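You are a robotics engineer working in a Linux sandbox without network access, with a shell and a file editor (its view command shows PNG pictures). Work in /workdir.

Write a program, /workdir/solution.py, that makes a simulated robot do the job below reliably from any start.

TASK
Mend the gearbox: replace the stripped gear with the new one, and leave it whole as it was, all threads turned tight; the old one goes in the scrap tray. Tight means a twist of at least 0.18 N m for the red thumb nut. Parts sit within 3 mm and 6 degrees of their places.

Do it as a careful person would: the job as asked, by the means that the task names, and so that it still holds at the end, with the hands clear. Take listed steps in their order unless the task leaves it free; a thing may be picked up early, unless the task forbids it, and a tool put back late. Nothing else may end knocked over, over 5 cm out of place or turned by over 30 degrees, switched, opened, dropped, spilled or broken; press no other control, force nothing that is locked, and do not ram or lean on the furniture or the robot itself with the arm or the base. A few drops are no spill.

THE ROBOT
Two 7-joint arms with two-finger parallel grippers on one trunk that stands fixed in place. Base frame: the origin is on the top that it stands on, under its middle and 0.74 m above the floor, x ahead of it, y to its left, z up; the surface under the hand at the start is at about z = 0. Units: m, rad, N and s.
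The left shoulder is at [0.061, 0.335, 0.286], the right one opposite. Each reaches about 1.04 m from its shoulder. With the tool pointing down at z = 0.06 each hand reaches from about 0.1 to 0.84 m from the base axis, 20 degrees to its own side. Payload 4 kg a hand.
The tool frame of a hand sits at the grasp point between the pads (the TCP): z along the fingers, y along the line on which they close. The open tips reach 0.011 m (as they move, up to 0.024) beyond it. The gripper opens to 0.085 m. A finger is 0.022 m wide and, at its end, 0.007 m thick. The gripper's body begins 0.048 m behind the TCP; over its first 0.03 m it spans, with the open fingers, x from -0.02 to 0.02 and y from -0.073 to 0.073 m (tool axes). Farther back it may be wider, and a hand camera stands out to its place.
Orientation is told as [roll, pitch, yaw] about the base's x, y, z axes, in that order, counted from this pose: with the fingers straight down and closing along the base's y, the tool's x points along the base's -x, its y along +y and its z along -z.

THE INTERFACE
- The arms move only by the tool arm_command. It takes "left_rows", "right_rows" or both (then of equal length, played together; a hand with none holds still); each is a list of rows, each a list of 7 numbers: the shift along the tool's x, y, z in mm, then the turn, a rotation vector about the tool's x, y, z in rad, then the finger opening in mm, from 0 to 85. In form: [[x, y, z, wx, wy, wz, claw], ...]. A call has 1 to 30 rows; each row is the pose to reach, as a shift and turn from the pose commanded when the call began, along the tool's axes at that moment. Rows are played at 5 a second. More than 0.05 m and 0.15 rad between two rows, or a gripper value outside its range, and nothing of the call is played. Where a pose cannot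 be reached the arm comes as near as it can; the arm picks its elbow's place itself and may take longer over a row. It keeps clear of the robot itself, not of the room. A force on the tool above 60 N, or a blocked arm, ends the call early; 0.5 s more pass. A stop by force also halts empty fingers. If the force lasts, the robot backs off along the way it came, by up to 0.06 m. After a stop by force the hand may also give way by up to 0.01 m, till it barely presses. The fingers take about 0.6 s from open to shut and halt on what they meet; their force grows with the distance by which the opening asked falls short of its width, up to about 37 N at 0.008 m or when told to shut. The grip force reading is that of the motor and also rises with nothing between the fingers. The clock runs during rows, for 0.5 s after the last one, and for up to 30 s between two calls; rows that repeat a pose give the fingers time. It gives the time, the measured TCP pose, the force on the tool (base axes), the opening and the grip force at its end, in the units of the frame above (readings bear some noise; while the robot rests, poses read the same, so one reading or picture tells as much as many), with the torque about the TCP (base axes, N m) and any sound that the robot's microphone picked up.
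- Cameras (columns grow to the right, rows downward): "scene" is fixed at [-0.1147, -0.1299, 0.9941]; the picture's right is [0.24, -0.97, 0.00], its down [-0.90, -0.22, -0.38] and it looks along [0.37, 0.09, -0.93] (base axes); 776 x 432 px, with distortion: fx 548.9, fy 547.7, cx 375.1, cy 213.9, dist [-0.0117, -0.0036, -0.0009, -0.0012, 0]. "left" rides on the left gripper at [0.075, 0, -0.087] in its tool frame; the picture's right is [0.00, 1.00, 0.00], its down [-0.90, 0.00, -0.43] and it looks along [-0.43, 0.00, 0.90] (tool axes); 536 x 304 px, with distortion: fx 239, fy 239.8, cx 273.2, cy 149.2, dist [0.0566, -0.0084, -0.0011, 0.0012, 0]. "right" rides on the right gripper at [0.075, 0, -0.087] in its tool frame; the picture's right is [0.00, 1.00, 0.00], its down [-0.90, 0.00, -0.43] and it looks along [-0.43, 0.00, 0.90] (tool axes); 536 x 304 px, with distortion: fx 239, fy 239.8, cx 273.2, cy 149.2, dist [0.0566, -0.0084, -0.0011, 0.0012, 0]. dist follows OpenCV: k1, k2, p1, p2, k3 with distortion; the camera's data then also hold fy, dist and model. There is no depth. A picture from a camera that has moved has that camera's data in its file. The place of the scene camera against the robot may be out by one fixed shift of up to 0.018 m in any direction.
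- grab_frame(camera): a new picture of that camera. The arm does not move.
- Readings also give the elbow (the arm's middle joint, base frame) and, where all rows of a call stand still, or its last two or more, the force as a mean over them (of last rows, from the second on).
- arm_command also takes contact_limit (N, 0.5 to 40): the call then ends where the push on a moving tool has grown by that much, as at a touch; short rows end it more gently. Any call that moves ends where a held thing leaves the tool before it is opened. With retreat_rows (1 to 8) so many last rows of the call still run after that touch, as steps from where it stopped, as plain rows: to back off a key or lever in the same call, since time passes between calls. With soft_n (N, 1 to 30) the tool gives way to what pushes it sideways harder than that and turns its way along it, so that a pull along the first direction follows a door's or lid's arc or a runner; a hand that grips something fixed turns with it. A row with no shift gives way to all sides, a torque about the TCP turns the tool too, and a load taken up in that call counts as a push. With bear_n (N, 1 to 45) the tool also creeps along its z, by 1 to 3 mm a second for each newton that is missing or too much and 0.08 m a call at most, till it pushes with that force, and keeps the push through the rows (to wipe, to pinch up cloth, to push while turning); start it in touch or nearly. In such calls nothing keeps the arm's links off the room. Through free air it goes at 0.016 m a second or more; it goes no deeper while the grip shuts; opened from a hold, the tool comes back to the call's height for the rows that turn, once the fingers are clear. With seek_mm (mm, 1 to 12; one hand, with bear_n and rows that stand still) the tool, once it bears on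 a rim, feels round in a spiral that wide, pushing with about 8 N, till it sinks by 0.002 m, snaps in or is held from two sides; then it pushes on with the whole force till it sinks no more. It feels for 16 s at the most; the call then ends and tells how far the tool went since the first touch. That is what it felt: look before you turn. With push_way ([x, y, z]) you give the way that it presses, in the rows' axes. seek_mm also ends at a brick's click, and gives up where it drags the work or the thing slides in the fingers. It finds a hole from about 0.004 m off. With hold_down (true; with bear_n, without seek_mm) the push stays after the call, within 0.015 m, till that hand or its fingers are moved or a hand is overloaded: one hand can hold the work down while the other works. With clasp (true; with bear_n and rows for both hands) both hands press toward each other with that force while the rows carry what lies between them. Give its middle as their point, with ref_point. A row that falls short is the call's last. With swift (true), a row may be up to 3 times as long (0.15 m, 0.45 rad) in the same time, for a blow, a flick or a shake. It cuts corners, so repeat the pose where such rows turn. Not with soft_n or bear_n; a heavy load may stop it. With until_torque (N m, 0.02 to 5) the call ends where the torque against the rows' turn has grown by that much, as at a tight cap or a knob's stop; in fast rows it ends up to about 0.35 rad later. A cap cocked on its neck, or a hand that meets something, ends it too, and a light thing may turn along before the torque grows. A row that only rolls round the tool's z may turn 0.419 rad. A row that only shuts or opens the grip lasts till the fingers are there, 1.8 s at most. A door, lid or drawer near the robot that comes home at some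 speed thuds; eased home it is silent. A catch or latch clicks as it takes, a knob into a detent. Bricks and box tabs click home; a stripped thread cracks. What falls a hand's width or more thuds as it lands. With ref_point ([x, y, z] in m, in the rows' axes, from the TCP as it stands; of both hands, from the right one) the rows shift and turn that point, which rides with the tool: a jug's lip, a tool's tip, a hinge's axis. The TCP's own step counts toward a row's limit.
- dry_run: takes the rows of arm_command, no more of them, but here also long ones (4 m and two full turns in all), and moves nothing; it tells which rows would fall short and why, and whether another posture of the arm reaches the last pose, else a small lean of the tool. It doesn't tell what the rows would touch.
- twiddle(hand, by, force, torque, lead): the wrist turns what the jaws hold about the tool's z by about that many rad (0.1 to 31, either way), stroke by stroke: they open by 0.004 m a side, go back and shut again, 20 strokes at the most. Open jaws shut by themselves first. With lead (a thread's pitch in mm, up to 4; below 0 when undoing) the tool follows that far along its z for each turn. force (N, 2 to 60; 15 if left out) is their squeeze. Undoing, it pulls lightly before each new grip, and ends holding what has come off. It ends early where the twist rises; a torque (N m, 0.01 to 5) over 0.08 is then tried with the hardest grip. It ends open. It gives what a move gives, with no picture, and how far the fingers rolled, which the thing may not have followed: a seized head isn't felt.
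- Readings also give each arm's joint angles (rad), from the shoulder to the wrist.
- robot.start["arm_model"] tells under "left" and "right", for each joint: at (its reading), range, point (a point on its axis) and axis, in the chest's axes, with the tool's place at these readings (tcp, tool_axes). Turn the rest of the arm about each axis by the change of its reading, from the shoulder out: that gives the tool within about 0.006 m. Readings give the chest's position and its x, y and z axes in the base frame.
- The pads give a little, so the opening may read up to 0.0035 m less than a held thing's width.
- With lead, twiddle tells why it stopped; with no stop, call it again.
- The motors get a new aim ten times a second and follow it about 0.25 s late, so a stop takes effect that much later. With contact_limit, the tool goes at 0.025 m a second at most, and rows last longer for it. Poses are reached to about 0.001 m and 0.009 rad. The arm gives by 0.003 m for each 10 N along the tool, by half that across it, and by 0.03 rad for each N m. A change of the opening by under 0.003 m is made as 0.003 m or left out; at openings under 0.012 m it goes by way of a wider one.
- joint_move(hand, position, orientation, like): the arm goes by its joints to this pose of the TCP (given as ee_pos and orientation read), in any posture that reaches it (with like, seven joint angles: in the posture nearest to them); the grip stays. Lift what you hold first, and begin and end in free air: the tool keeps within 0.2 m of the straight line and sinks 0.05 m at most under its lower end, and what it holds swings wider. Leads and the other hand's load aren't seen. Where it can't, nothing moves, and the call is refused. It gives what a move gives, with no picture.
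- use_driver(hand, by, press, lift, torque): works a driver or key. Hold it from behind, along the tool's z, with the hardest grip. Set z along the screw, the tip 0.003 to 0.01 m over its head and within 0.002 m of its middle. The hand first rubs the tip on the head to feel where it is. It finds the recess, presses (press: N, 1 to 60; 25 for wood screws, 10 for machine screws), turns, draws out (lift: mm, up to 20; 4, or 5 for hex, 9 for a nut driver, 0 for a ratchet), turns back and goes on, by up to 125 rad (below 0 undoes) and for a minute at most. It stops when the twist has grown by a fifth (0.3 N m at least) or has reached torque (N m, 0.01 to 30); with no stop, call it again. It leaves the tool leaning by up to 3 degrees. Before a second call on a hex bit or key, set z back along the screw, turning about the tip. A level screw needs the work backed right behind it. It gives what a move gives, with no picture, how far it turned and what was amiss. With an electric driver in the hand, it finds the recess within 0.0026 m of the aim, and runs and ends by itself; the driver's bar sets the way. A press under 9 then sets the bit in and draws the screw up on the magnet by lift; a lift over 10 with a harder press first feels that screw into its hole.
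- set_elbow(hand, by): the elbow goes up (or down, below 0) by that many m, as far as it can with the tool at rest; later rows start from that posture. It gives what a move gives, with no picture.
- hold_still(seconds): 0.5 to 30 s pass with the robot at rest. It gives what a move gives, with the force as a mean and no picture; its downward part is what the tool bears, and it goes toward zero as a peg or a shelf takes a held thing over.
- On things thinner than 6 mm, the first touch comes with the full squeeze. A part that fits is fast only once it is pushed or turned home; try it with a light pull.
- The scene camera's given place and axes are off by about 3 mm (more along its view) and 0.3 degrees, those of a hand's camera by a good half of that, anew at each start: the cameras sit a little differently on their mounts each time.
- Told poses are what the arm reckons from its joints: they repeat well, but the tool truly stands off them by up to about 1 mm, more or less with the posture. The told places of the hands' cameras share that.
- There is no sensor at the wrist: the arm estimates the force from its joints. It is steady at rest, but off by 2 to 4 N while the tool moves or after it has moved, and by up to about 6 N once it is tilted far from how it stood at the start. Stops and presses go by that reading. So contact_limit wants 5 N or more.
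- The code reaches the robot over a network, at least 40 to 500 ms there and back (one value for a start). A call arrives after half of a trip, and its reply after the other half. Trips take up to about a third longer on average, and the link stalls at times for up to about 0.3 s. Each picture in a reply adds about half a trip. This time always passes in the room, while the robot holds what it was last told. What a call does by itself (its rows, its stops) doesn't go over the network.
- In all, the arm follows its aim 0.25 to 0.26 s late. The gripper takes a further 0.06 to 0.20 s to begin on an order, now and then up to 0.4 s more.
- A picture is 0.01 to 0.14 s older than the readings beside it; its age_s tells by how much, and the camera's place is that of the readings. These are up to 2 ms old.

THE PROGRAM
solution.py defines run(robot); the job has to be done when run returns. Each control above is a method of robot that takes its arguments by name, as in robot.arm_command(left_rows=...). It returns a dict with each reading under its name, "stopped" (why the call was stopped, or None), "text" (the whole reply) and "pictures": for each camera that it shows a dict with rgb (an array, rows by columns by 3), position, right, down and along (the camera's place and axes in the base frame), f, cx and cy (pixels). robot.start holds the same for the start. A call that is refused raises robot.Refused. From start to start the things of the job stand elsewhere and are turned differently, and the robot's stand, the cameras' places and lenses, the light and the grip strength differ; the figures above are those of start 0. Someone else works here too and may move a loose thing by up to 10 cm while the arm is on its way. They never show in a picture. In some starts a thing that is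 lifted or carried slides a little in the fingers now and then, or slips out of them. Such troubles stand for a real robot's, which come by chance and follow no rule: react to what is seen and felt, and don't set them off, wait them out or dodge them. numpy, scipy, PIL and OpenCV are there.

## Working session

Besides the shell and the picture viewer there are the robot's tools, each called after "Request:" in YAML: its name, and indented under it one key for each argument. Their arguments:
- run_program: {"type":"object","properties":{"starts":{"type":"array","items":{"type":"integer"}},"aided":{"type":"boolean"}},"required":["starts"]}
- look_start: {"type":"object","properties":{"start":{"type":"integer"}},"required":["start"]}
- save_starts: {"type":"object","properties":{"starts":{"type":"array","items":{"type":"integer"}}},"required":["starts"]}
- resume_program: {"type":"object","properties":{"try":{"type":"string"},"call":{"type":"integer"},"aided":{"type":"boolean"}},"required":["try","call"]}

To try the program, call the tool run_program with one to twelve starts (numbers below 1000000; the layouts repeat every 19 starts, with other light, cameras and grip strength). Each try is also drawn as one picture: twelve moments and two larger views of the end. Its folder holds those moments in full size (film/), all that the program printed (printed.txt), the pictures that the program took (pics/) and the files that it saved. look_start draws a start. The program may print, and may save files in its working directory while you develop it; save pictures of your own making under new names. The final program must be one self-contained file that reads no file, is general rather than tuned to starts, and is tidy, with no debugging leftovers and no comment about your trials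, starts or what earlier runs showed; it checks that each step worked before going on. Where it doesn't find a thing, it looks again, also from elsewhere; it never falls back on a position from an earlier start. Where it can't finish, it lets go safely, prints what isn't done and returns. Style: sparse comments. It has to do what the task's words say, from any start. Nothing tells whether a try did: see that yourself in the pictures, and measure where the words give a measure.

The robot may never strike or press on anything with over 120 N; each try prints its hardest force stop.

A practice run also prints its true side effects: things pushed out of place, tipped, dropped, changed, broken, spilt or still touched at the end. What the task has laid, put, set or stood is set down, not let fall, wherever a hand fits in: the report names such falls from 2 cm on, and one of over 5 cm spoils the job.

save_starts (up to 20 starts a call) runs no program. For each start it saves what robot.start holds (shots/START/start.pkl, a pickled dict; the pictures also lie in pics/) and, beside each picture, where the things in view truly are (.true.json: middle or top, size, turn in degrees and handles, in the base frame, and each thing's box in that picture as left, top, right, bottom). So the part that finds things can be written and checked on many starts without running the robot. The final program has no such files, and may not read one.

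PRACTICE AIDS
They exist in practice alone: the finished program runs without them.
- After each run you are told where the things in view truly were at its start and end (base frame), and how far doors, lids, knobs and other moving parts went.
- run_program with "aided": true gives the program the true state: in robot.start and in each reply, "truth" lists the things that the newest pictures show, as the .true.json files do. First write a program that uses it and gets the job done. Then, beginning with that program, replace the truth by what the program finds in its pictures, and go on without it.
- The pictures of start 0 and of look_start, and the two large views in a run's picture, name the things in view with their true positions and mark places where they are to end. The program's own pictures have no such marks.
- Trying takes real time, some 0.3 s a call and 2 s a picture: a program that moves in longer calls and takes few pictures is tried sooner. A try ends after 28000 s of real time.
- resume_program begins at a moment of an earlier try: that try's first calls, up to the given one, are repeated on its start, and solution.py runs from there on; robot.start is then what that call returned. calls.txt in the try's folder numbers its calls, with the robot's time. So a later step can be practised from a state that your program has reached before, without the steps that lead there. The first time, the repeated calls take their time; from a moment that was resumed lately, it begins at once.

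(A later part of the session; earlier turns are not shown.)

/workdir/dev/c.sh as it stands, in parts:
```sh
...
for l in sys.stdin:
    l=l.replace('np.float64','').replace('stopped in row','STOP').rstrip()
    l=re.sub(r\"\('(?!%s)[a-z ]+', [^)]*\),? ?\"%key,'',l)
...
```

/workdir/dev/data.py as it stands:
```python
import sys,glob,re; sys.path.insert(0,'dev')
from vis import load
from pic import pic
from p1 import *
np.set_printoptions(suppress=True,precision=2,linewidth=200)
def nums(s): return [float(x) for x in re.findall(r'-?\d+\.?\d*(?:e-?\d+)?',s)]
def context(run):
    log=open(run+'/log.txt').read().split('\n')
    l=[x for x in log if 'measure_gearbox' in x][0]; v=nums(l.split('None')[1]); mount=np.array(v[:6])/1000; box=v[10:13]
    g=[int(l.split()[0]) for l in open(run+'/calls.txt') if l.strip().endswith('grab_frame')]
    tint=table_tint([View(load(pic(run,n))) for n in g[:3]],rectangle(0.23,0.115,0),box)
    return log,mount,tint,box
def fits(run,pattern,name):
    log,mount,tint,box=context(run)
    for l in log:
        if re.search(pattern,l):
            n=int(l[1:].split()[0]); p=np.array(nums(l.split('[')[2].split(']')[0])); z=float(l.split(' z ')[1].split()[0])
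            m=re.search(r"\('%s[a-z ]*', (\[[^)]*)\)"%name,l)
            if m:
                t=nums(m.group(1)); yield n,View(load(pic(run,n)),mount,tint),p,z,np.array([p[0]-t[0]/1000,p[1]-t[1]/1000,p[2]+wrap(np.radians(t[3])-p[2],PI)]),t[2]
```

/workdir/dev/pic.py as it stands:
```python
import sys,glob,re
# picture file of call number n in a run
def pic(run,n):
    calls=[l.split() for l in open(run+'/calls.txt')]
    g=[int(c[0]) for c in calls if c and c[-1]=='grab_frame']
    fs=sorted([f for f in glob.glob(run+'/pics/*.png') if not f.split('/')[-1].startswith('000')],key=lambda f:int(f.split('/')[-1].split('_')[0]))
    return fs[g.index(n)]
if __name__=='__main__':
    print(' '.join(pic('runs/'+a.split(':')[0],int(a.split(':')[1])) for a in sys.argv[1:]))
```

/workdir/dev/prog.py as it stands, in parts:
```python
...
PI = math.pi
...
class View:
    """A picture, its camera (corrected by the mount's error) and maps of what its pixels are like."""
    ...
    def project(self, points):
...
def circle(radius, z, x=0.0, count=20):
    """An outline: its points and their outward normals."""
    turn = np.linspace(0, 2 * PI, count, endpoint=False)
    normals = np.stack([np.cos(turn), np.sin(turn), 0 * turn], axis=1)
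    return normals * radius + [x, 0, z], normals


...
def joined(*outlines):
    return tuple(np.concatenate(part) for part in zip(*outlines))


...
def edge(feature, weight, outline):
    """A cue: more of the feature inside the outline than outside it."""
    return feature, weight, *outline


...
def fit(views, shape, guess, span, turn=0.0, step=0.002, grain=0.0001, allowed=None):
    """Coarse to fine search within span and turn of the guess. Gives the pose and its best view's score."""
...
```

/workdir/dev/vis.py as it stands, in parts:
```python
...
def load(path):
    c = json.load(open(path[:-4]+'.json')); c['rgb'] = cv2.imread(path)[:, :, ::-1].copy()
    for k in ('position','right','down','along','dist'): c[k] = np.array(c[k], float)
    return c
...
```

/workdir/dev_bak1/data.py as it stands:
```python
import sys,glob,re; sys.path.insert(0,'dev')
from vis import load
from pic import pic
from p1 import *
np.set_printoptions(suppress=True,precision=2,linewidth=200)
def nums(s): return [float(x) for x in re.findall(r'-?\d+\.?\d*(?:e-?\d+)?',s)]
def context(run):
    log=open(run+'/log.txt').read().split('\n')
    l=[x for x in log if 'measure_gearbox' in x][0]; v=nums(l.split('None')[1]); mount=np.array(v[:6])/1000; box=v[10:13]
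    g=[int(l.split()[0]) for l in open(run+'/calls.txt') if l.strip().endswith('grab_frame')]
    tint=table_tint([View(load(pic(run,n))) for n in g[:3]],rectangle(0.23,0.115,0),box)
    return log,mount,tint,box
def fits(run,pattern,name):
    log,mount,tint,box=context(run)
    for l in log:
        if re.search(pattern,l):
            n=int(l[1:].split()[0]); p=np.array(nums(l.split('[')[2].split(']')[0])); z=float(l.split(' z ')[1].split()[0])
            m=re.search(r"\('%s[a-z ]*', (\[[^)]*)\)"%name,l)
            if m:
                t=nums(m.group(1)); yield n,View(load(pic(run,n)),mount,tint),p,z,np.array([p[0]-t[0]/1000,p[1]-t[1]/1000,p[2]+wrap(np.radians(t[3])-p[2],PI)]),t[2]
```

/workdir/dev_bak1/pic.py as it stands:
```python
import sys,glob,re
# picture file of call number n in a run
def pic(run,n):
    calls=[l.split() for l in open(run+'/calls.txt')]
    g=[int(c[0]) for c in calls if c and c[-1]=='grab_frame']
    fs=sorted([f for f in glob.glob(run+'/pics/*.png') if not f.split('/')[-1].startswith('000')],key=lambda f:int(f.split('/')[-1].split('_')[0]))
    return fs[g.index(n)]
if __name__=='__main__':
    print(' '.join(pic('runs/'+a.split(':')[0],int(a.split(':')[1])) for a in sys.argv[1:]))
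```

```bash
cd /workdir; cat > dev/crop.py <<'EOF'
# crop.py out  run:call:x:y:z:half ...   crops around a world point
from data import *
tiles=[]
for a in sys.argv[2:]:
    run,n,x,y,z,h=a.split(':'); run='runs/'+run; h=float(h)
    g=[int(l.split()[0]) for l in open(run+'/calls.txt') if l.strip().endswith('grab_frame')]
    n=min(g,key=lambda k:abs(k-int(n)))
    v=View(load(pic(run,n))); P=np.array([float(x),float(y),float(z)]); u,w=v.project(P); r=h*v.picture['f']/((P-v.eye)@v.axes[2])
    M=np.array([[r/125,0,u-r],[0,r/125,w-r]],np.float32)
    t=cv2.warpAffine(v.picture['rgb'][...,::-1],M,(250,250),flags=cv2.INTER_CUBIC|cv2.WARP_INVERSE_MAP)
    cv2.putText(t,run[5:]+':%d'%n,(2,12),0,0.4,(0,255,255)); tiles.append(t)
while len(tiles)%6: tiles.append(tiles[0]*0)
cv2.imwrite(sys.argv[1],np.vstack([np.hstack(tiles[i:i+6]) for i in range(0,len(tiles),6)]))
EOF
grep "fit red" runs/027_start2/log.txt | awk -F'[][ ]' '$2>280' | sed 's/np.float64//g' | cut -c1-170 | head -22;  python3 dev/crop.py pics/t.png 027_start0:{180,182,184,187,189,191}:0.293:0.015:0.028:0.1 027_start3:{199,201,204,210}:0.094:-0.147:0.012:0.04 027_start9:{201,204}:0.05:-0.124:0.012:0.04 027_start8:{196,199}:0.118:-0.143:0.015:0.04 027_start2:294:0.284:0.312:0.013:0.03 027_start2:511:0.125:-0.166:0.008:0.03 027_start2:264:0.1:-0.099:0.008:0.03 027_start5:104:0.147:-0.021:0.051:0.03
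```

```text
[290 604]   fit red z 0.0150 [0.277 0.323 2.271] score 0.50 moved [ 87. 363.] []
[290 604]   fit red z 0.0220 [ 0.111 -0.174  2.271] score 0.33 moved [ -79. -134.] []
[290 604]   fit red z 0.0290 [ 0.111 -0.174  2.271] score 0.37 moved [ -79. -134.] []
[290 604]   fit red z 0.0360 [ 0.213 -0.256  2.271] score 0.27 moved [  23. -216.] []
[290 604]   fit red z 0.0430 [ 0.214 -0.251  2.271] score 0.26 moved [  24. -211.] []
[290 604]   fit red z 0.0500 [ 0.149 -0.095  2.271] score 0.00 moved [-41. -55.] []
[290 604]   fit red z 0.0570 [ 0.149 -0.095  2.271] score 0.00 moved [-41. -55.] []
[290 604]   fit red z 0.0640 [ 0.169 -0.164  2.271] score 0.00 moved [ -21. -124.] []
[295 625]   fit red z 0.0150 [0.2829 0.3146 2.271 ] score 0.43 moved [ 5.9 -8.4] [('red thu', [-1.1, 2.6], 0.013, 61.0, 90)]
[302 636]   fit red z 0.0150 [0.289 0.33  2.271] score 0.61 moved [ 99. 370.] []
[302 636]   fit red z 0.0220 [ 0.093 -0.193  2.271] score 0.29 moved [ -97. -153.] []
[302 636]   fit red z 0.0290 [ 0.111 -0.176  2.271] score 0.33 moved [ -79. -136.] []
[302 636]   fit red z 0.0360 [ 0.136 -0.312  2.271] score 0.00 moved [ -54. -272.] []
[302 636]   fit red z 0.0430 [ 0.136 -0.312  2.271] score 0.00 moved [ -54. -272.] []
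[302 636]   fit red z 0.0500 [ 0.149 -0.095  2.271] score 0.00 moved [-41. -55.] []
[302 636]   fit red z 0.0570 [ 0.149 -0.095  2.271] score 0.00 moved [-41. -55.] []
[302 636]   fit red z 0.0640 [ 0.169 -0.164  2.271] score 0.00 moved [ -21. -124.] []
[306 654]   fit red z 0.0150 [0.2834 0.3139 2.271 ] score 0.36 moved [ -5.6 -16.1] [('red thu', [-0.6, 1.9], 0.013, 61.0, 90)]
[313 665]   fit red z 0.0150 [0.283 0.315 2.271] score 0.58 moved [ 93. 355.] []
[313 665]   fit red z 0.0220 [ 0.09  -0.193  2.271] score 0.32 moved [-100. -153.] []
[313 665]   fit red z 0.0290 [ 0.091 -0.194  2.271] score 0.33 moved [ -99. -154.] []
[313 665]   fit red z 0.0360 [ 0.136 -0.312  2.271] score 0.00 moved [ -54. -272.] []
```

View /workdir/pics/t.png

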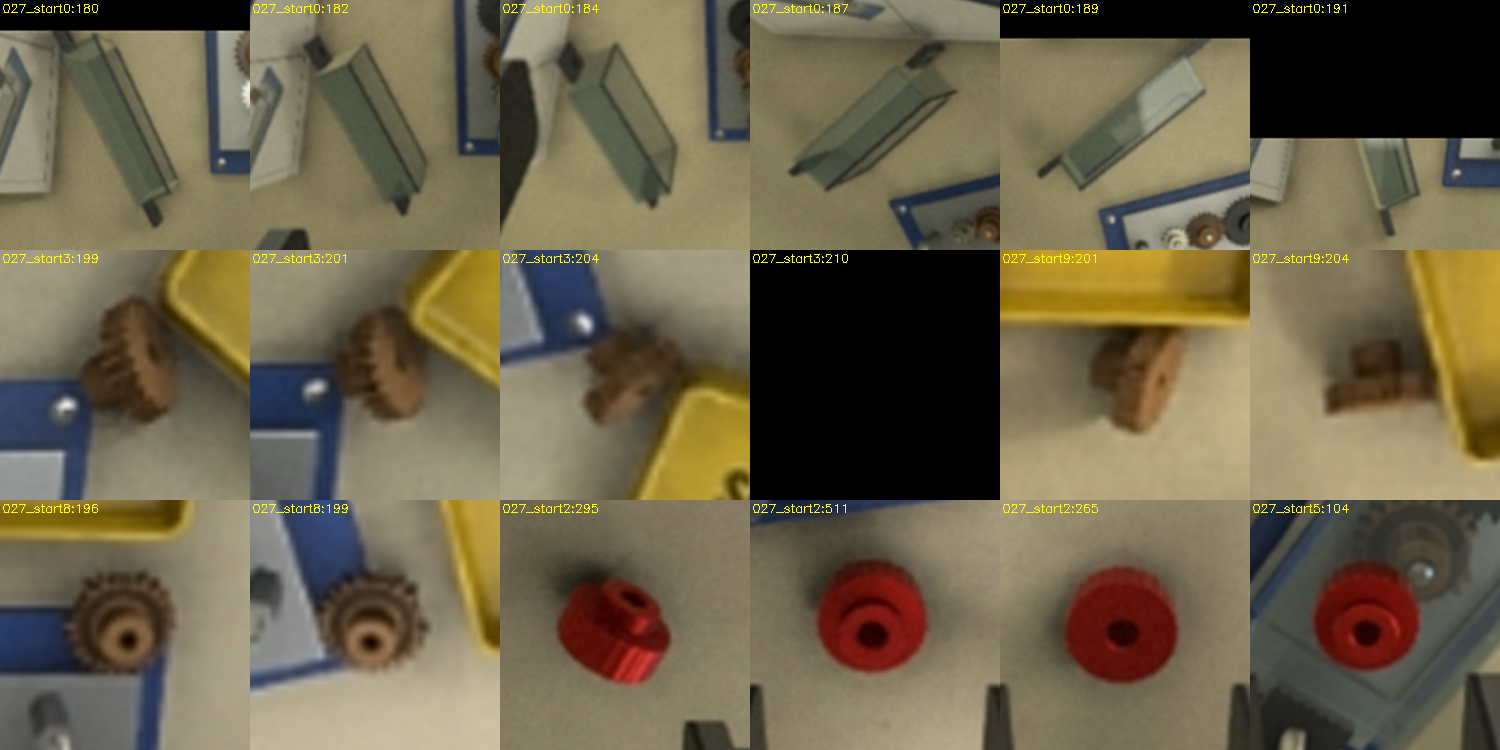

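```bash
cd /workdir; cat > dev/t9.py <<'EOF'
from data import *
run='runs/027_start2'
log,mount,tint,box=context(run)
def overlay(n,centre,R,rims,h=0.022):
    v=View(load(pic(run,n)),mount,tint); P=np.array(centre); u,w=v.project(P); r=h*v.picture['f']/((P-v.eye)@v.axes[2]); k=220/r
    t=cv2.warpAffine(v.picture['rgb'][...,::-1],np.array([[1/k,0,u-r],[0,1/k,w-r]],np.float32),(440,440),flags=cv2.INTER_CUBIC|cv2.WARP_INVERSE_MAP)
    t=cv2.convertScaleAbs(t,alpha=1.6)
    for rad,z in rims:
        a,b=v.project(R.apply(circle(rad,z-0.0075,count=40)[0])+P)
        for x,y in zip(a,b): cv2.circle(t,(int((x-u+r)*k),int((y-w+r)*k)),1,(0,255,255),-1)
    return t
rims=[(0.0129,0.015),(0.0129,0.005),(0.007,0),(0.003,0)]
T=[overlay(511,[0.125,-0.166,0.0075],Rotation.from_euler('y',PI),rims),overlay(265,[0.1,-0.100,0.0075],Rotation.identity(),rims[:3]+[(0.003,0.015)])]
best=None
v=View(load(pic(run,295)),mount,tint)
sh=[edge('red',1.6,joined(*[(Rotation.from_euler('y',PI/2).apply(p-[0,0,0.0075])+[0,0,0.0129],Rotation.from_euler('y',PI/2).apply((nn+[0,0,s])*0.707)) for (r,z),s in zip(rims[:3],(1,-1,-1)) for p,nn in [circle(r,z)]]))]
p,s=fit([v],sh,[0.284,0.312,0],0.004,PI,0.002); print(p,s)
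T.append(overlay(295,[*p[:2],0.0129],Rotation.from_euler('yz',[PI/2,p[2]]),rims))
cv2.imwrite('pics/t.png',np.hstack(T))
EOF
python3 dev/t9.py
```

```text
[0.28 0.31 2.56] 0.6505682
```

View /workdir/pics/t.png

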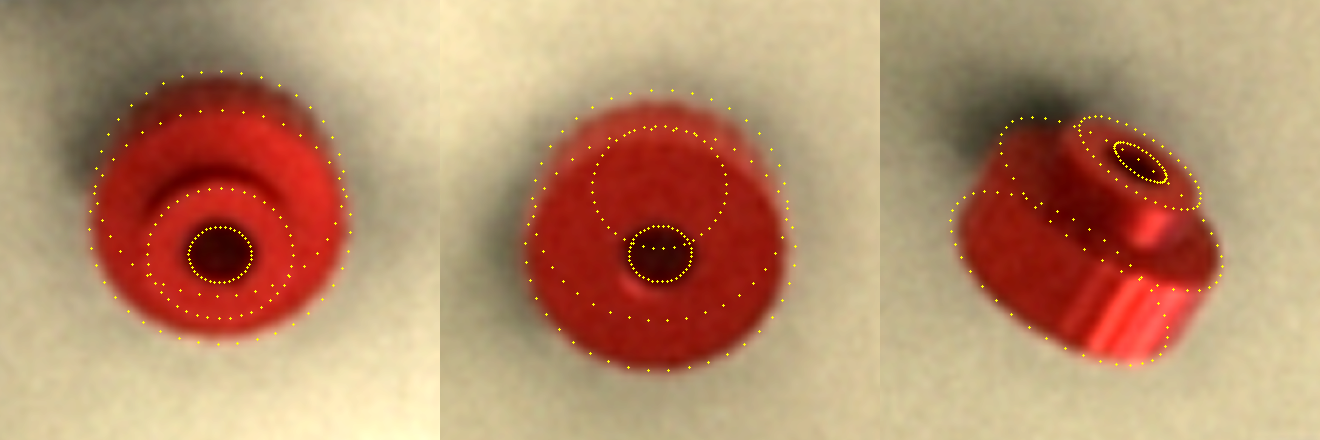

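```bash
cd /workdir && ls && ls dev && wc -l dev/p1.py dev/p2.py dev/p3.py && cat dev/mk.sh && cat dev/p1.py
```

```text
__pycache__
dev
dev_bak1
pics
runs
shots
solution.py
start0
base.py
c.sh
crop.py
data.py
drop.py
e1.py
e10.py
e11.py
e12.py
e2.py
e3.py
e4.py
e5.py
e6.py
e7.py
e8.py
e9.py
ed.py
m1.py
m2.py
meas.py
mk.sh
mont.py
p1.py
p2.py
p3.py
pic.py
prog.py
s.sh
stat.py
t1.py
t2.py
t3.py
t4.py
t5.py
t6.py
t7.py
t8.py
t9.py
tight.py
vis.py
wrap.py
  288 dev/p1.py
  245 dev/p2.py
  605 dev/p3.py
 1138 total
#!/bin/bash
cd /workdir
cat dev/p1.py dev/p2.py dev/p3.py > dev/prog.py
if [ "$1" = final ]; then cp dev/prog.py solution.py; else cat dev/prog.py dev/wrap.py $1 > solution.py; fi
python3 -m py_compile solution.py && wc -l dev/prog.py
"""Mends the gearbox: nuts and cover off, stripped gear to the tray, new gear in, cover and nuts on.

A flat pose is (x, y, yaw); a hand pose is (x, y, yaw, z, tilt), the tilt being about the line on
which the fingers close. Units: m, rad, N.
"""
import math
from functools import cached_property

import cv2
import numpy as np
from scipy.optimize import least_squares
from scipy.spatial.transform import Rotation

PI = math.pi

# Sizes of the parts.
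STUD = 0.068            # from the middle of the gearbox to each stud
IDLER = 0.0105          # from the middle of the gearbox to the pin of the stripped gear
NUT_SEAT, COVER_SEAT, GEAR_SEAT = 0.043, 0.012, 0.014
NUT_HEIGHT, COVER_HEIGHT, GEAR_HEIGHT = 0.015, 0.031, 0.020
PIN_TOP, TRAY_FLOOR = 0.0365, 0.004
LEAFLET_WIDTH, LEAFLET_HEIGHT, LEAFLET_LEAN, LEAFLET_DEPTH = 0.42, 0.265, 0.135, 0.195
PITCH, THREAD_TURNS = 0.001, 6

TIP = 0.024             # fingertips beyond the TCP
WRIST = 0.31            # wrist behind the TCP


class Mishap(Exception):
    """A step went wrong and can be tried again."""


class Trouble(Exception):
    """The job cannot go on."""


def heading(yaw):
    return np.array([math.cos(yaw), math.sin(yaw)])


def wrap(angle, period=2 * PI):
    return (angle + period / 2) % period - period / 2


def placed(points, poses):
    """Points (m, 3) of a thing at each of the flat poses (n, 3), as (n, m, 3)."""
    poses = np.atleast_2d(poses)
    cos, sin = np.cos(poses[:, 2:3]), np.sin(poses[:, 2:3])
    x = poses[:, 0:1] + cos * points[:, 0] - sin * points[:, 1]
    y = poses[:, 1:2] + sin * points[:, 0] + cos * points[:, 1]
    return np.stack([x, y, np.broadcast_to(points[:, 2], x.shape)], axis=-1)


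def grid(*axes):
    return np.stack(np.meshgrid(*axes, indexing='ij'), axis=-1).reshape(-1, len(axes))


def ramp(value, low, high):
    return np.clip((value - low) / (high - low), 0, 1)


# ---------------------------------------------------------------- seeing

class View:
    """A picture, its camera (corrected by the mount's error) and maps of what its pixels are like."""

    def __init__(self, picture, mount=np.zeros(6), tint=None):
        self.picture, self.tint = picture, tint
        told = np.array([picture['right'], picture['down'], picture['along']])
        self.axes = Rotation.from_rotvec(mount[3:]).as_matrix() @ told
        self.eye = np.array(picture['position']) + mount[:3] @ told
        self.mask = np.zeros(picture['rgb'].shape[:2], np.float32)

    def project(self, points):
        p = self.picture
        k1, k2, p1, p2, k3 = p['dist']
        local = ((points - self.eye) @ self.axes.T).astype(np.float32)
        depth = np.maximum(local[..., 2], 0.005)
        x, y = np.clip(local[..., 0] / depth, -1.4, 1.4), np.clip(local[..., 1] / depth, -1, 1)
        r2 = x * x + y * y
        gain = 1 + r2 * (k1 + r2 * (k2 + r2 * k3))
        u = x * gain + 2 * p1 * x * y + p2 * (r2 + 2 * x * x)
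        v = y * gain + 2 * p2 * x * y + p1 * (r2 + 2 * y * y)
        return (u * p['f'] + p['cx']).astype(np.float32), (v * p['fy'] + p['cy']).astype(np.float32)

    def sample(self, feature, points):
        """The feature at points (n, m, 3); NaN outside the picture and where it is masked."""
        return cv2.remap((getattr(self, feature).T + self.mask.T).T, *self.project(points), cv2.INTER_LINEAR,
                         borderMode=cv2.BORDER_CONSTANT, borderValue=(math.nan,) * 4)

    def mask_out(self, points):
        pixels = np.stack(self.project(points), axis=-1).reshape(-1, 2).round().astype(np.int32)
        cv2.fillConvexPoly(self.mask, cv2.convexHull(pixels), math.nan)

    @cached_property
    def rgb(self):
        return cv2.GaussianBlur(self.picture['rgb'].astype(np.float32), (0, 0), 0.7) + 8

    @cached_property
    def light(self):
        return np.log(self.rgb.mean(axis=2))

    @cached_property
    def dark(self):
        return -self.light

    @cached_property
    def hue(self):
        """Log ratios of red to green and of blue to green, less those of the table if known."""
        ratios = np.log(self.rgb[..., [0, 2]] / self.rgb[..., 1:2])
        return ratios if self.tint is None else (ratios - self.tint).astype(np.float32)

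    @cached_property
    def cool(self):
        return cv2.GaussianBlur(self.hue[..., 1] - self.hue[..., 0], (0, 0), 1.0)

    @cached_property
    def red(self):
        excess = (self.rgb[..., 0] - 1.35 * self.rgb[..., 1]) / (0.6 * math.exp(np.median(self.light)))
        return np.sqrt(np.clip(excess, 0, 1.5))

    @cached_property
    def brown(self):
        return ramp(self.hue[..., 0], 0.08, 0.3) * (1 - ramp(self.hue[..., 0], 0.7, 0.9))

    @cached_property
    def blue(self):
        return ramp(self.cool, 0.25, 0.65)

    @cached_property
    def yellow(self):
        return ramp(-self.hue[..., 1], 0.2, 0.55) * (1 - ramp(self.hue[..., 0], 0.25, 0.4))

    @cached_property
    def pale(self):
        bright = ramp(self.light - np.median(self.light), -0.9, -0.6)
        return (ramp(self.cool, 0.02, 0.17) * (1 - ramp(self.cool, 0.3, 0.45)) * bright).astype(np.float32)

    @cached_property
    def table(self):
        return 1 - ramp(np.linalg.norm(cv2.GaussianBlur(self.hue, (0, 0), 1.2), axis=2), 0.05, 0.12)


def circle(radius, z, x=0.0, count=20):
    """An outline: its points and their outward normals."""
    turn = np.linspace(0, 2 * PI, count, endpoint=False)
    normals = np.stack([np.cos(turn), np.sin(turn), 0 * turn], axis=1)
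    return normals * radius + [x, 0, z], normals


def line(start, end, normal, count):
    return np.linspace(start, end, count), np.tile(np.array(normal, float), (count, 1))


def joined(*outlines):
    return tuple(np.concatenate(part) for part in zip(*outlines))


def rectangle(length, width, z, x=0.0, count=6):
    a, b = length / 2, width / 2
    return joined(*[line([x - 0.85 * a, s * b, z], [x + 0.85 * a, s * b, z], [0, s, 0], count) for s in (-1, 1)],
                  *[line([x + s * a, -0.85 * b, z], [x + s * a, 0.85 * b, z], [s, 0, 0], count) for s in (-1, 1)])


def edge(feature, weight, outline):
    """A cue: more of the feature inside the outline than outside it."""
    return feature, weight, *outline


def patch(feature, weight, outline):
    """A cue: the feature at the points themselves."""
    return feature, weight, outline[0], None


def nut_shape(z):
    return [edge('red', 1.6, joined(circle(0.0129, z + NUT_HEIGHT, count=28), circle(0.0129, z, count=28))),
            edge('red', -1.0, circle(0.0034, z + NUT_HEIGHT, count=16))]


def gear_shape(z):
    return [edge('pale', 0.6, circle(0.016, z + 0.007)), patch('pale', 0.3, circle(0.011, z + 0.008)),
            patch('table', 0.3, circle(0.028, 0, count=12)), edge('dark', 0.8, circle(0.003, z + GEAR_HEIGHT, count=12))]


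def bore_shape(z):
    return [edge('dark', 1.5, circle(0.003, z + GEAR_HEIGHT, count=16))]


def old_gear_shape(z):
    return [edge('brown', 0.6, circle(0.0165, z + 0.007)), patch('brown', 0.6, circle(0.0115, z + 0.008)),
            edge('dark', 0.5, circle(0.003, z + GEAR_HEIGHT, count=12))]


def cover_shape(z):
    top = z + COVER_HEIGHT
    ears = [joined(line([s * 0.079, -0.009, top], [s * 0.079, 0.009, top], [s, 0, 0], 12),
                   *[line([s * 0.061, t * 0.013, top], [s * 0.076, t * 0.013, top], [0, t, 0], 5) for t in (-1, 1)])
            for s in (-1, 1)]
    holes = joined(*[circle(0.0038, top, s * STUD, 12) for s in (-1, 1)])
    sides = joined(*[line([-0.05, s * 0.0275, top], [0.05, s * 0.0275, top], [0, s, 0], 10) for s in (-1, 1)])
    return [edge('dark', 1.2, joined(*ears)), edge('table', -0.5, sides),
            edge('cool', -1.0, holes), edge('dark', -0.3, holes)]


def box_shape():
    nuts = joined(*[circle(0.009, NUT_SEAT + NUT_HEIGHT, s * STUD, 8) for s in (-1, 1)])
    return [patch('red', 0.5, nuts), edge('blue', 0.6, rectangle(0.194, 0.078, 0.003))]


def tray_shape():
    return [edge('yellow', 0.6, rectangle(0.11, 0.09, 0.022, count=8)),
            patch('yellow', -0.8, rectangle(0.128, 0.108, 0.016)),
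            patch('yellow', 0.5, rectangle(0.08, 0.06, 0.016, count=3))]


def leaflet_shape():
    """The leaning board; its pose is the middle of its foot, with x pointing to its back."""
    half = LEAFLET_WIDTH / 2
    foot = line([0, -half, 0], [0, half, 0], [-1, 0, 0], 20)
    sides = joined(*[line([0, s * half, 0], [0.7 * LEAFLET_LEAN, s * half, 0.7 * LEAFLET_HEIGHT], [0, s, 0], 10)
                     for s in (-1, 1)])
    face = joined(*[line([k * LEAFLET_LEAN, -0.9 * half, k * LEAFLET_HEIGHT],
                         [k * LEAFLET_LEAN, 0.9 * half, k * LEAFLET_HEIGHT], [0, 0, 0], 8) for k in (0.1, 0.4)])
    return [edge('table', -1.0, joined(foot, sides)), edge('pale', 1.0, joined(foot, sides)), patch('pale', 0.4, face)]


def likeness(view, shape, poses, step):
    """How well the shape shows at each pose, with edges taken as blurred by about step."""
    blur = max(step, 1.2 * np.linalg.norm(view.eye - [*poses[:, :2].mean(axis=0), shape[0][2][0, 2]]) / view.picture['f'])
    total = 0.0
    for feature, weight, points, normals in shape:
        if normals is None:
            value = view.sample(feature, placed(points, poses))
        else:
            value = (view.sample(feature, placed(points - blur * normals, poses))
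                     - view.sample(feature, placed(points + blur * normals, poses)))
        total = total + weight * np.clip(np.nan_to_num(value), -1, 1).mean(axis=1)
    return total


def fit(views, shape, guess, span, turn=0.0, step=0.002, grain=0.0001, allowed=None):
    """Coarse to fine search within span and turn of the guess. Gives the pose and its best view's score."""
    lever = max(np.linalg.norm(cue[2][:, :2], axis=1).max() for cue in shape)
    pose, reach = np.array(guess, float), np.array([*np.broadcast_to(span, 2), turn])
    while True:
        steps = np.array([step, step, step / lever])
        poses = pose + grid(*[np.arange(-n, n + 1) for n in np.ceil(reach / steps - 1e-6)]) * steps
        if allowed:
            poses = poses[allowed(poses)]
        if not len(poses):
            return pose, 0.0
        scores = np.concatenate([[likeness(view, shape, part, step) for view in views]
                                 for part in np.array_split(poses, len(poses) // 5000 + 1)], axis=1)
        best = np.argmax((scores * abs(scores)).sum(axis=0))
        pose = poses[best]
        if step <= grain:
            return pose, scores[:, best].max()
        reach = np.minimum(reach, 1.5 * steps)
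        step /= 3


def agreement(views, shape, pose):
    """How well the shape shows at the pose, over all the views that take in that place."""
    sights = sum(np.isfinite(view.sample('light', placed(shape[0][2], pose))).mean() for view in views)
    return sum(max(likeness(view, shape, pose[None], 0.001)[0], 0) ** 2 for view in views) / (sights + 0.5)


def table_tint(views, outline, pose):
    hues = np.concatenate([View(view.picture).sample('hue', placed(outline[0], pose))[0] for view in views])
    return np.nanmedian(hues, axis=0)


def calibrate(sightings, places):
    """Solves for the mount's error and the nuts' places from sightings (picture, nut number, place seen)."""
    top = NUT_SEAT + NUT_HEIGHT

    def misfit(unknown):
        mount, nuts = unknown[:6], unknown[6:].reshape(2, 2)
        pixels = [np.subtract(View(picture, mount).project(np.array([*nuts[k], top])),
                              View(picture).project(np.array([*seen, top]))) for picture, k, seen in sightings]
        return np.concatenate([np.ravel(pixels) / 0.3, mount[:3] / 0.002, mount[3:] / 0.003,
                               [(np.linalg.norm(nuts[0] - nuts[1]) - 2 * STUD) / 0.0005]])

    def slope(unknown):
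        return np.stack([(misfit(unknown + d) - misfit(unknown - d)) / 4e-4 for d in 2e-4 * np.eye(10)], axis=1)

    result = least_squares(misfit, np.concatenate([np.zeros(6), np.ravel(places)]), slope, loss='soft_l1', max_nfev=30)
    return result.x[:6], result.x[6:].reshape(2, 2)
```

```bash
cd /workdir && cat dev/p2.py
```

```text
# ---------------------------------------------------------------- moving

def up(height):
    return np.array([0, 0, 0, height, 0])


def tool_axes(roll, pitch, yaw):
    return Rotation.from_euler('xyz', [roll, pitch, yaw]).as_matrix() @ np.diag([-1.0, 1.0, -1.0])


class Arm:
    """One arm. Rows count from the commanded pose, so that pose is tracked here."""

    def __init__(self, robot, side):
        self.robot, self.side = robot, side
        self.sign = 1 if side == 'left' else -1
        self.shoulder = np.array([0.06, 0.335 * self.sign])
        self.yaw = self.tilt = 0.0
        self.read(robot.start)
        self.claw = min(self.width, 0.085)
        self.aim, self.axes, self.doubt = self.at, self.at_axes, 1.0

    @property
    def pose(self):
        return np.array([*self.aim[:2], self.yaw, self.aim[2], self.tilt])

    def read(self, reply):
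        self.at = np.array(reply[self.side + '_ee_pos'])
        self.at_axes = tool_axes(*reply[self.side + '_orientation'])
        self.width = reply[self.side + '_gripper_width']

    def easy_yaw(self, xy):
        """The yaw at which the wrist is in the middle of its range."""
        offset = np.asarray(xy)[..., :2] - self.shoulder
        return np.arctan2(offset[..., 1], offset[..., 0]) + PI

    def reaches(self, poses):
        lean = WRIST * np.sin(poses[..., 4:5])
        wrist = poses[..., :2] + lean * np.stack([np.cos(poses[..., 2]), np.sin(poses[..., 2])], axis=-1)
        radius = np.linalg.norm(wrist - self.shoulder, axis=-1)
        return (radius > 0.255) & (radius < 0.7) & (abs(poses[..., 2] - self.easy_yaw(wrist)) < 2.45)

    def play(self, rows, gripping=False, **options):
        """Plays rows; tells whether they ran to their end. gripping: the hand is held by something fixed."""
        rows = np.array(rows, float)
        reply = self.robot.arm_command(**{self.side + '_rows': rows.tolist()}, **options)
        self.aim = self.aim + self.axes @ rows[-1, :3] / 1000
        self.axes = self.axes @ Rotation.from_rotvec(rows[-1, 3:6]).as_matrix()
        self.read(reply)
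        short = not gripping and 'bear_n' not in options and np.linalg.norm(self.at - self.aim) > 0.005
        if reply['stopped'] or short or 'bear_n' in options:
            trust, self.doubt = 1.0, 4.0
        elif gripping:
            trust = 0.0
        else:
            trust = self.doubt / (self.doubt + 1)
            self.doubt = trust + 0.06
        self.aim = self.aim + trust * (self.at - self.aim)
        error = Rotation.from_matrix(self.at_axes @ self.axes.T).as_rotvec()
        self.axes = Rotation.from_rotvec(trust * error).as_matrix() @ self.axes
        self.yaw += wrap(math.atan2(-self.axes[1, 0], -self.axes[0, 0]) - self.yaw)
        return not (reply['stopped'] or short)

    def path(self, poses, step):
        path = [self.pose]
        for pose in poses:
            gap = pose - path[-1]
            count = math.ceil(max(1, np.linalg.norm(gap[[0, 1, 3]]) / step, np.linalg.norm(gap[[2, 4]]) / 0.13))
            path += list(np.linspace(path[-1], pose, count + 1)[1:])
        return path[1:]

    def rows(self, path):
        return [[*(self.axes.T @ (pose[[0, 1, 3]] - self.aim) * 1000),
                 *Rotation.from_matrix(self.axes.T @ tool_axes(0, pose[4], pose[2])).as_rotvec(), self.claw * 1000]
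                for pose in path]

    def move(self, *poses, step=0.035, **options):
        path = self.path(poses, step)
        for first in range(0, len(path), 22):
            part = path[first:first + 22]
            done = self.play(self.rows(part), **options)
            self.tilt = part[-1][4] if done else round(math.asin(self.axes[2, 0]) / 0.065) * 0.065
            if not done:
                return False
        return True

    def can_follow(self, poses):
        path = self.path(poses, 0.04)
        path = [path[i] for i in np.unique(np.linspace(0, len(path) - 1, 24).round().astype(int))]
        rows = np.array(self.rows(path), float).tolist()
        return 'short' not in self.robot.dry_run(**{self.side + '_rows': rows})['text']

    def height(self, z):
        return self.pose + up(z - self.aim[2])

    def grip(self, claw, gripping=False):
        self.claw = claw
        self.play([[0, 0, 0, 0, 0, 0, claw * 1000]] * 2, gripping)

    def roll(self, angle, rate=0.4, lead=0.0, about=(0.0, 0.0), **options):
        """Turns about the tool's z (above 0: clockwise from above) through the point about, following a thread."""
        count = math.ceil(abs(angle) / rate)
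        rows = [[0, 0, 0, 0, 0, 0, self.claw * 1000]]
        for turn in np.linspace(0, angle, count + 1)[1:]:
            shift = np.array([*about, 0]) - Rotation.from_rotvec([0, 0, turn]).apply([*about, 0])
            rows.append([*(shift[:2] * 1000), lead * 1000 * turn / (2 * PI), 0, 0, turn, self.claw * 1000])
        return self.play(rows, **options)

    def lower(self, z, past=0.0, limit=8):
        """Goes straight down to z, or up to past beyond it, until it touches; tells how far over z it ended."""
        goal, stopped_at = self.height(z - past), []
        while not self.move(goal, step=0.003, contact_limit=limit):
            stopped_at.append(self.at[2])
            if self.at[2] < z + 0.0015 or len(stopped_at) > 5 or (
                    len(stopped_at) > 1 and stopped_at[-2] - stopped_at[-1] < 0.001):
                break
        return self.at[2] - z

    def press(self, force, **options):
        self.play([[0, 0, 0, 0, 0, 0, self.claw * 1000]] * 3, bear_n=force, **options)

    def comes_up(self):
        """A light pull on what is gripped: tells whether it is loose, and eases off again if it is not."""
        before = self.at[2]
        self.play([[0, 0, -mm, 0, 0, 0, self.claw * 1000] for mm in (2.5, 5, 5)], gripping=True)
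        if self.at[2] - before > 0.0025:
            return True
        self.play([[0, 0, 5, 0, 0, 0, self.claw * 1000]], gripping=True)
        return False

    def swing(self, x, y, yaw, z):
        """Goes high over the table to a pose, with the elbow up."""
        inward = self.aim[:2] - self.shoulder
        inward *= min(1, 0.4 / np.linalg.norm(inward))
        self.move(self.height(max(self.aim[2], 0.33)), np.array([*(self.shoulder + inward), self.yaw, z, 0]))
        easy = self.easy_yaw([x, y])
        like = [self.sign * (PI - easy), 0.2, 0, 1.5, 0, 1.45, self.sign * (easy - yaw)]
        try:
            self.read(self.robot.joint_move(hand=self.side, position=[x, y, z], orientation=[0, 0, yaw],
                                            like=[float(q) for q in like]))
            self.aim, self.axes, self.doubt = self.at, self.at_axes, 1.0
            self.yaw = yaw + wrap(math.atan2(-self.axes[1, 0], -self.axes[0, 0]) - yaw)
        except self.robot.Refused:
            self.move(np.array([x, y, yaw, z, 0]))
        if np.linalg.norm(self.at - [x, y, z]) > 0.03:
            raise Trouble(f'the {self.side} arm cannot get into position')


# ---------------------------------------------------------------- keeping clear

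def slab(x0, x1, half_width, z, spacing=0.011):
    counts = [math.ceil(size / spacing) + 1 for size in (x1 - x0, 2 * half_width)]
    return grid(np.linspace(x0, x1, counts[0]), np.linspace(-half_width, half_width, counts[1]), [z])


def hand_body(opening, tilt=0.0):
    """Points on the underside of the hand, from the TCP; the camera is on the -x side."""
    half = opening / 2
    points = np.concatenate([
        slab(-0.011, 0.011, half + 0.008, -TIP), slab(-0.012, 0.012, half + 0.018, 0.006),
        slab(-0.019, 0.019, half + 0.034, 0.017, 0.014), slab(-0.02, 0.02, 0.064 + opening / 9, 0.04, 0.014),
        slab(-0.095, -0.05, 0.022, 0.066, 0.015), slab(0.045, 0.065, 0.02, 0.1, 0.02),
        slab(-0.085, -0.05, 0.047, 0.14, 0.025), *[circle(0.047, z, count=12)[0] for z in (0.078, 0.18, 0.28)]])
    return Rotation.from_rotvec([0, tilt, 0]).apply(points)


def block(pose, length, width, height, x=0.0):
    corners = grid([x - length / 2, x + length / 2], [-width / 2, width / 2], [0])[[0, 1, 3, 2]]
    return placed(corners, pose)[0, :, :2], height


def post(xy, radius, height):
    return circle(radius, 0)[0][:, :2] + xy[:2], height


class Bench:
    """What stands on the table, as named lists of (outline, height)."""
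    CELL, CORNER, CELLS = 0.002, np.array([-0.25, -0.65]), (460, 580)
    MARGINS = (0.002, 0.005, 0.009, 0.014)

    def __init__(self):
        origin = np.zeros(3)
        self.blocks = {'robot': [post(origin, 0.046, 0.09), block(origin, 0.16, 0.056, 0.108),
                                 block(origin, 0.14, 0.05, 0.6, -0.04),
                                 *[post(np.array([0.06, y]), 0.05, 0.34) for y in (-0.331, 0.331)]]}

    def heights(self, margin, ignore):
        heights = np.zeros(self.CELLS, np.float32)
        blocks = [each for name, some in self.blocks.items() if name not in ignore for each in some]
        for outline, height in sorted(blocks, key=lambda each: each[1]):
            cv2.fillConvexPoly(heights, ((outline - self.CORNER) / self.CELL)[:, ::-1].round().astype(np.int32), height)
        size = 2 * round(margin / self.CELL) + 1
        return cv2.dilate(heights, cv2.getStructuringElement(cv2.MORPH_ELLIPSE, (size, size)))

    def floor(self, poses, body, margin, ignore=()):
        """The lowest TCP height at each pose at which the body keeps the margin."""
        heights, floors = self.heights(margin, ignore), []
        for some in np.array_split(poses[:, :3], len(poses) // 2000 + 1):
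            cell = ((placed(body, some)[..., :2] - self.CORNER) / self.CELL).round().astype(np.int32)
            under = heights[np.clip(cell[..., 0], 0, self.CELLS[0] - 1), np.clip(cell[..., 1], 0, self.CELLS[1] - 1)]
            floors.append((under - body[:, 2]).max(axis=1))
        return np.concatenate(floors)

    def room(self, poses, body, ignore=()):
        """The widest margin that the body keeps at each hand pose; 0 if it would touch."""
        return np.max([margin * (self.floor(poses, body, margin, ignore) <= poses[:, 3] + 1e-4)
                       for margin in self.MARGINS], axis=0)

    def route(self, arm, goal, body, ignore=()):
        """Hand poses from over the arm's pose to over the goal: low, yet above any loose thing."""
        start = arm.pose

        def legs(vias, count):
            share = np.linspace(0, 1, count)[None, :, None]
            vias = vias[:, None]
            return np.concatenate([start + (vias - start) * share, (vias + (goal - vias) * share)[:, 1:]], axis=1)

        def profile(paths):
            flat = paths.reshape(-1, 5)
            ends = np.minimum(*[np.linalg.norm(flat[:, :3] * [1, 1, 0.07] - end[:3] * [1, 1, 0.07], axis=1)
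                                for end in (start, goal)]) < 0.02
            need = np.where(ends, self.floor(flat, body, 0.002, ignore), self.floor(flat, body, 0.012, ignore))
            need = np.maximum(need.reshape(paths.shape[:2]), COVER_HEIGHT - body[:, 2].min()) + 0.008
            need[:, 0], need[:, -1] = np.maximum(need[:, 0], start[3]), np.maximum(need[:, -1], goal[3])
            return np.minimum(np.maximum.accumulate(need, axis=1), np.maximum.accumulate(need[:, ::-1], axis=1)[:, ::-1])

        middle = (start + goal) / 2
        vias = middle[None]
        if np.linalg.norm(goal[:2] - start[:2]) > 0.015:
            tilt = max(start[4], goal[4], key=abs)
            others = grid(np.arange(0.05, 0.42, 0.035), np.arange(-0.3, 0.24, 0.035),
                          [start[2], middle[2], goal[2]], [0], [tilt])
            vias = np.concatenate([vias, others[arm.reaches(others)]])
        paths = legs(vias, 10)
        length = np.linalg.norm(np.diff(paths[..., :2], axis=1), axis=2).sum(axis=1)
        cost = length + 4 * profile(paths).mean(axis=1) + 0.5 * (~arm.reaches(paths)).sum(axis=1)
        cost[0] -= 0.03
        via = vias[[np.argmin(cost)]]
        longest = max(np.linalg.norm((via[0] - end)[:3] * [1, 1, 0.16]) for end in (start, goal))
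        path = legs(via, math.ceil(longest / 0.018) + 1)
        heights = np.pad(profile(path)[0], 1, 'edge')
        path[0, :, 3] = np.max([heights[:-2], heights[1:-1], heights[2:]], axis=0)
        return path[0]
```

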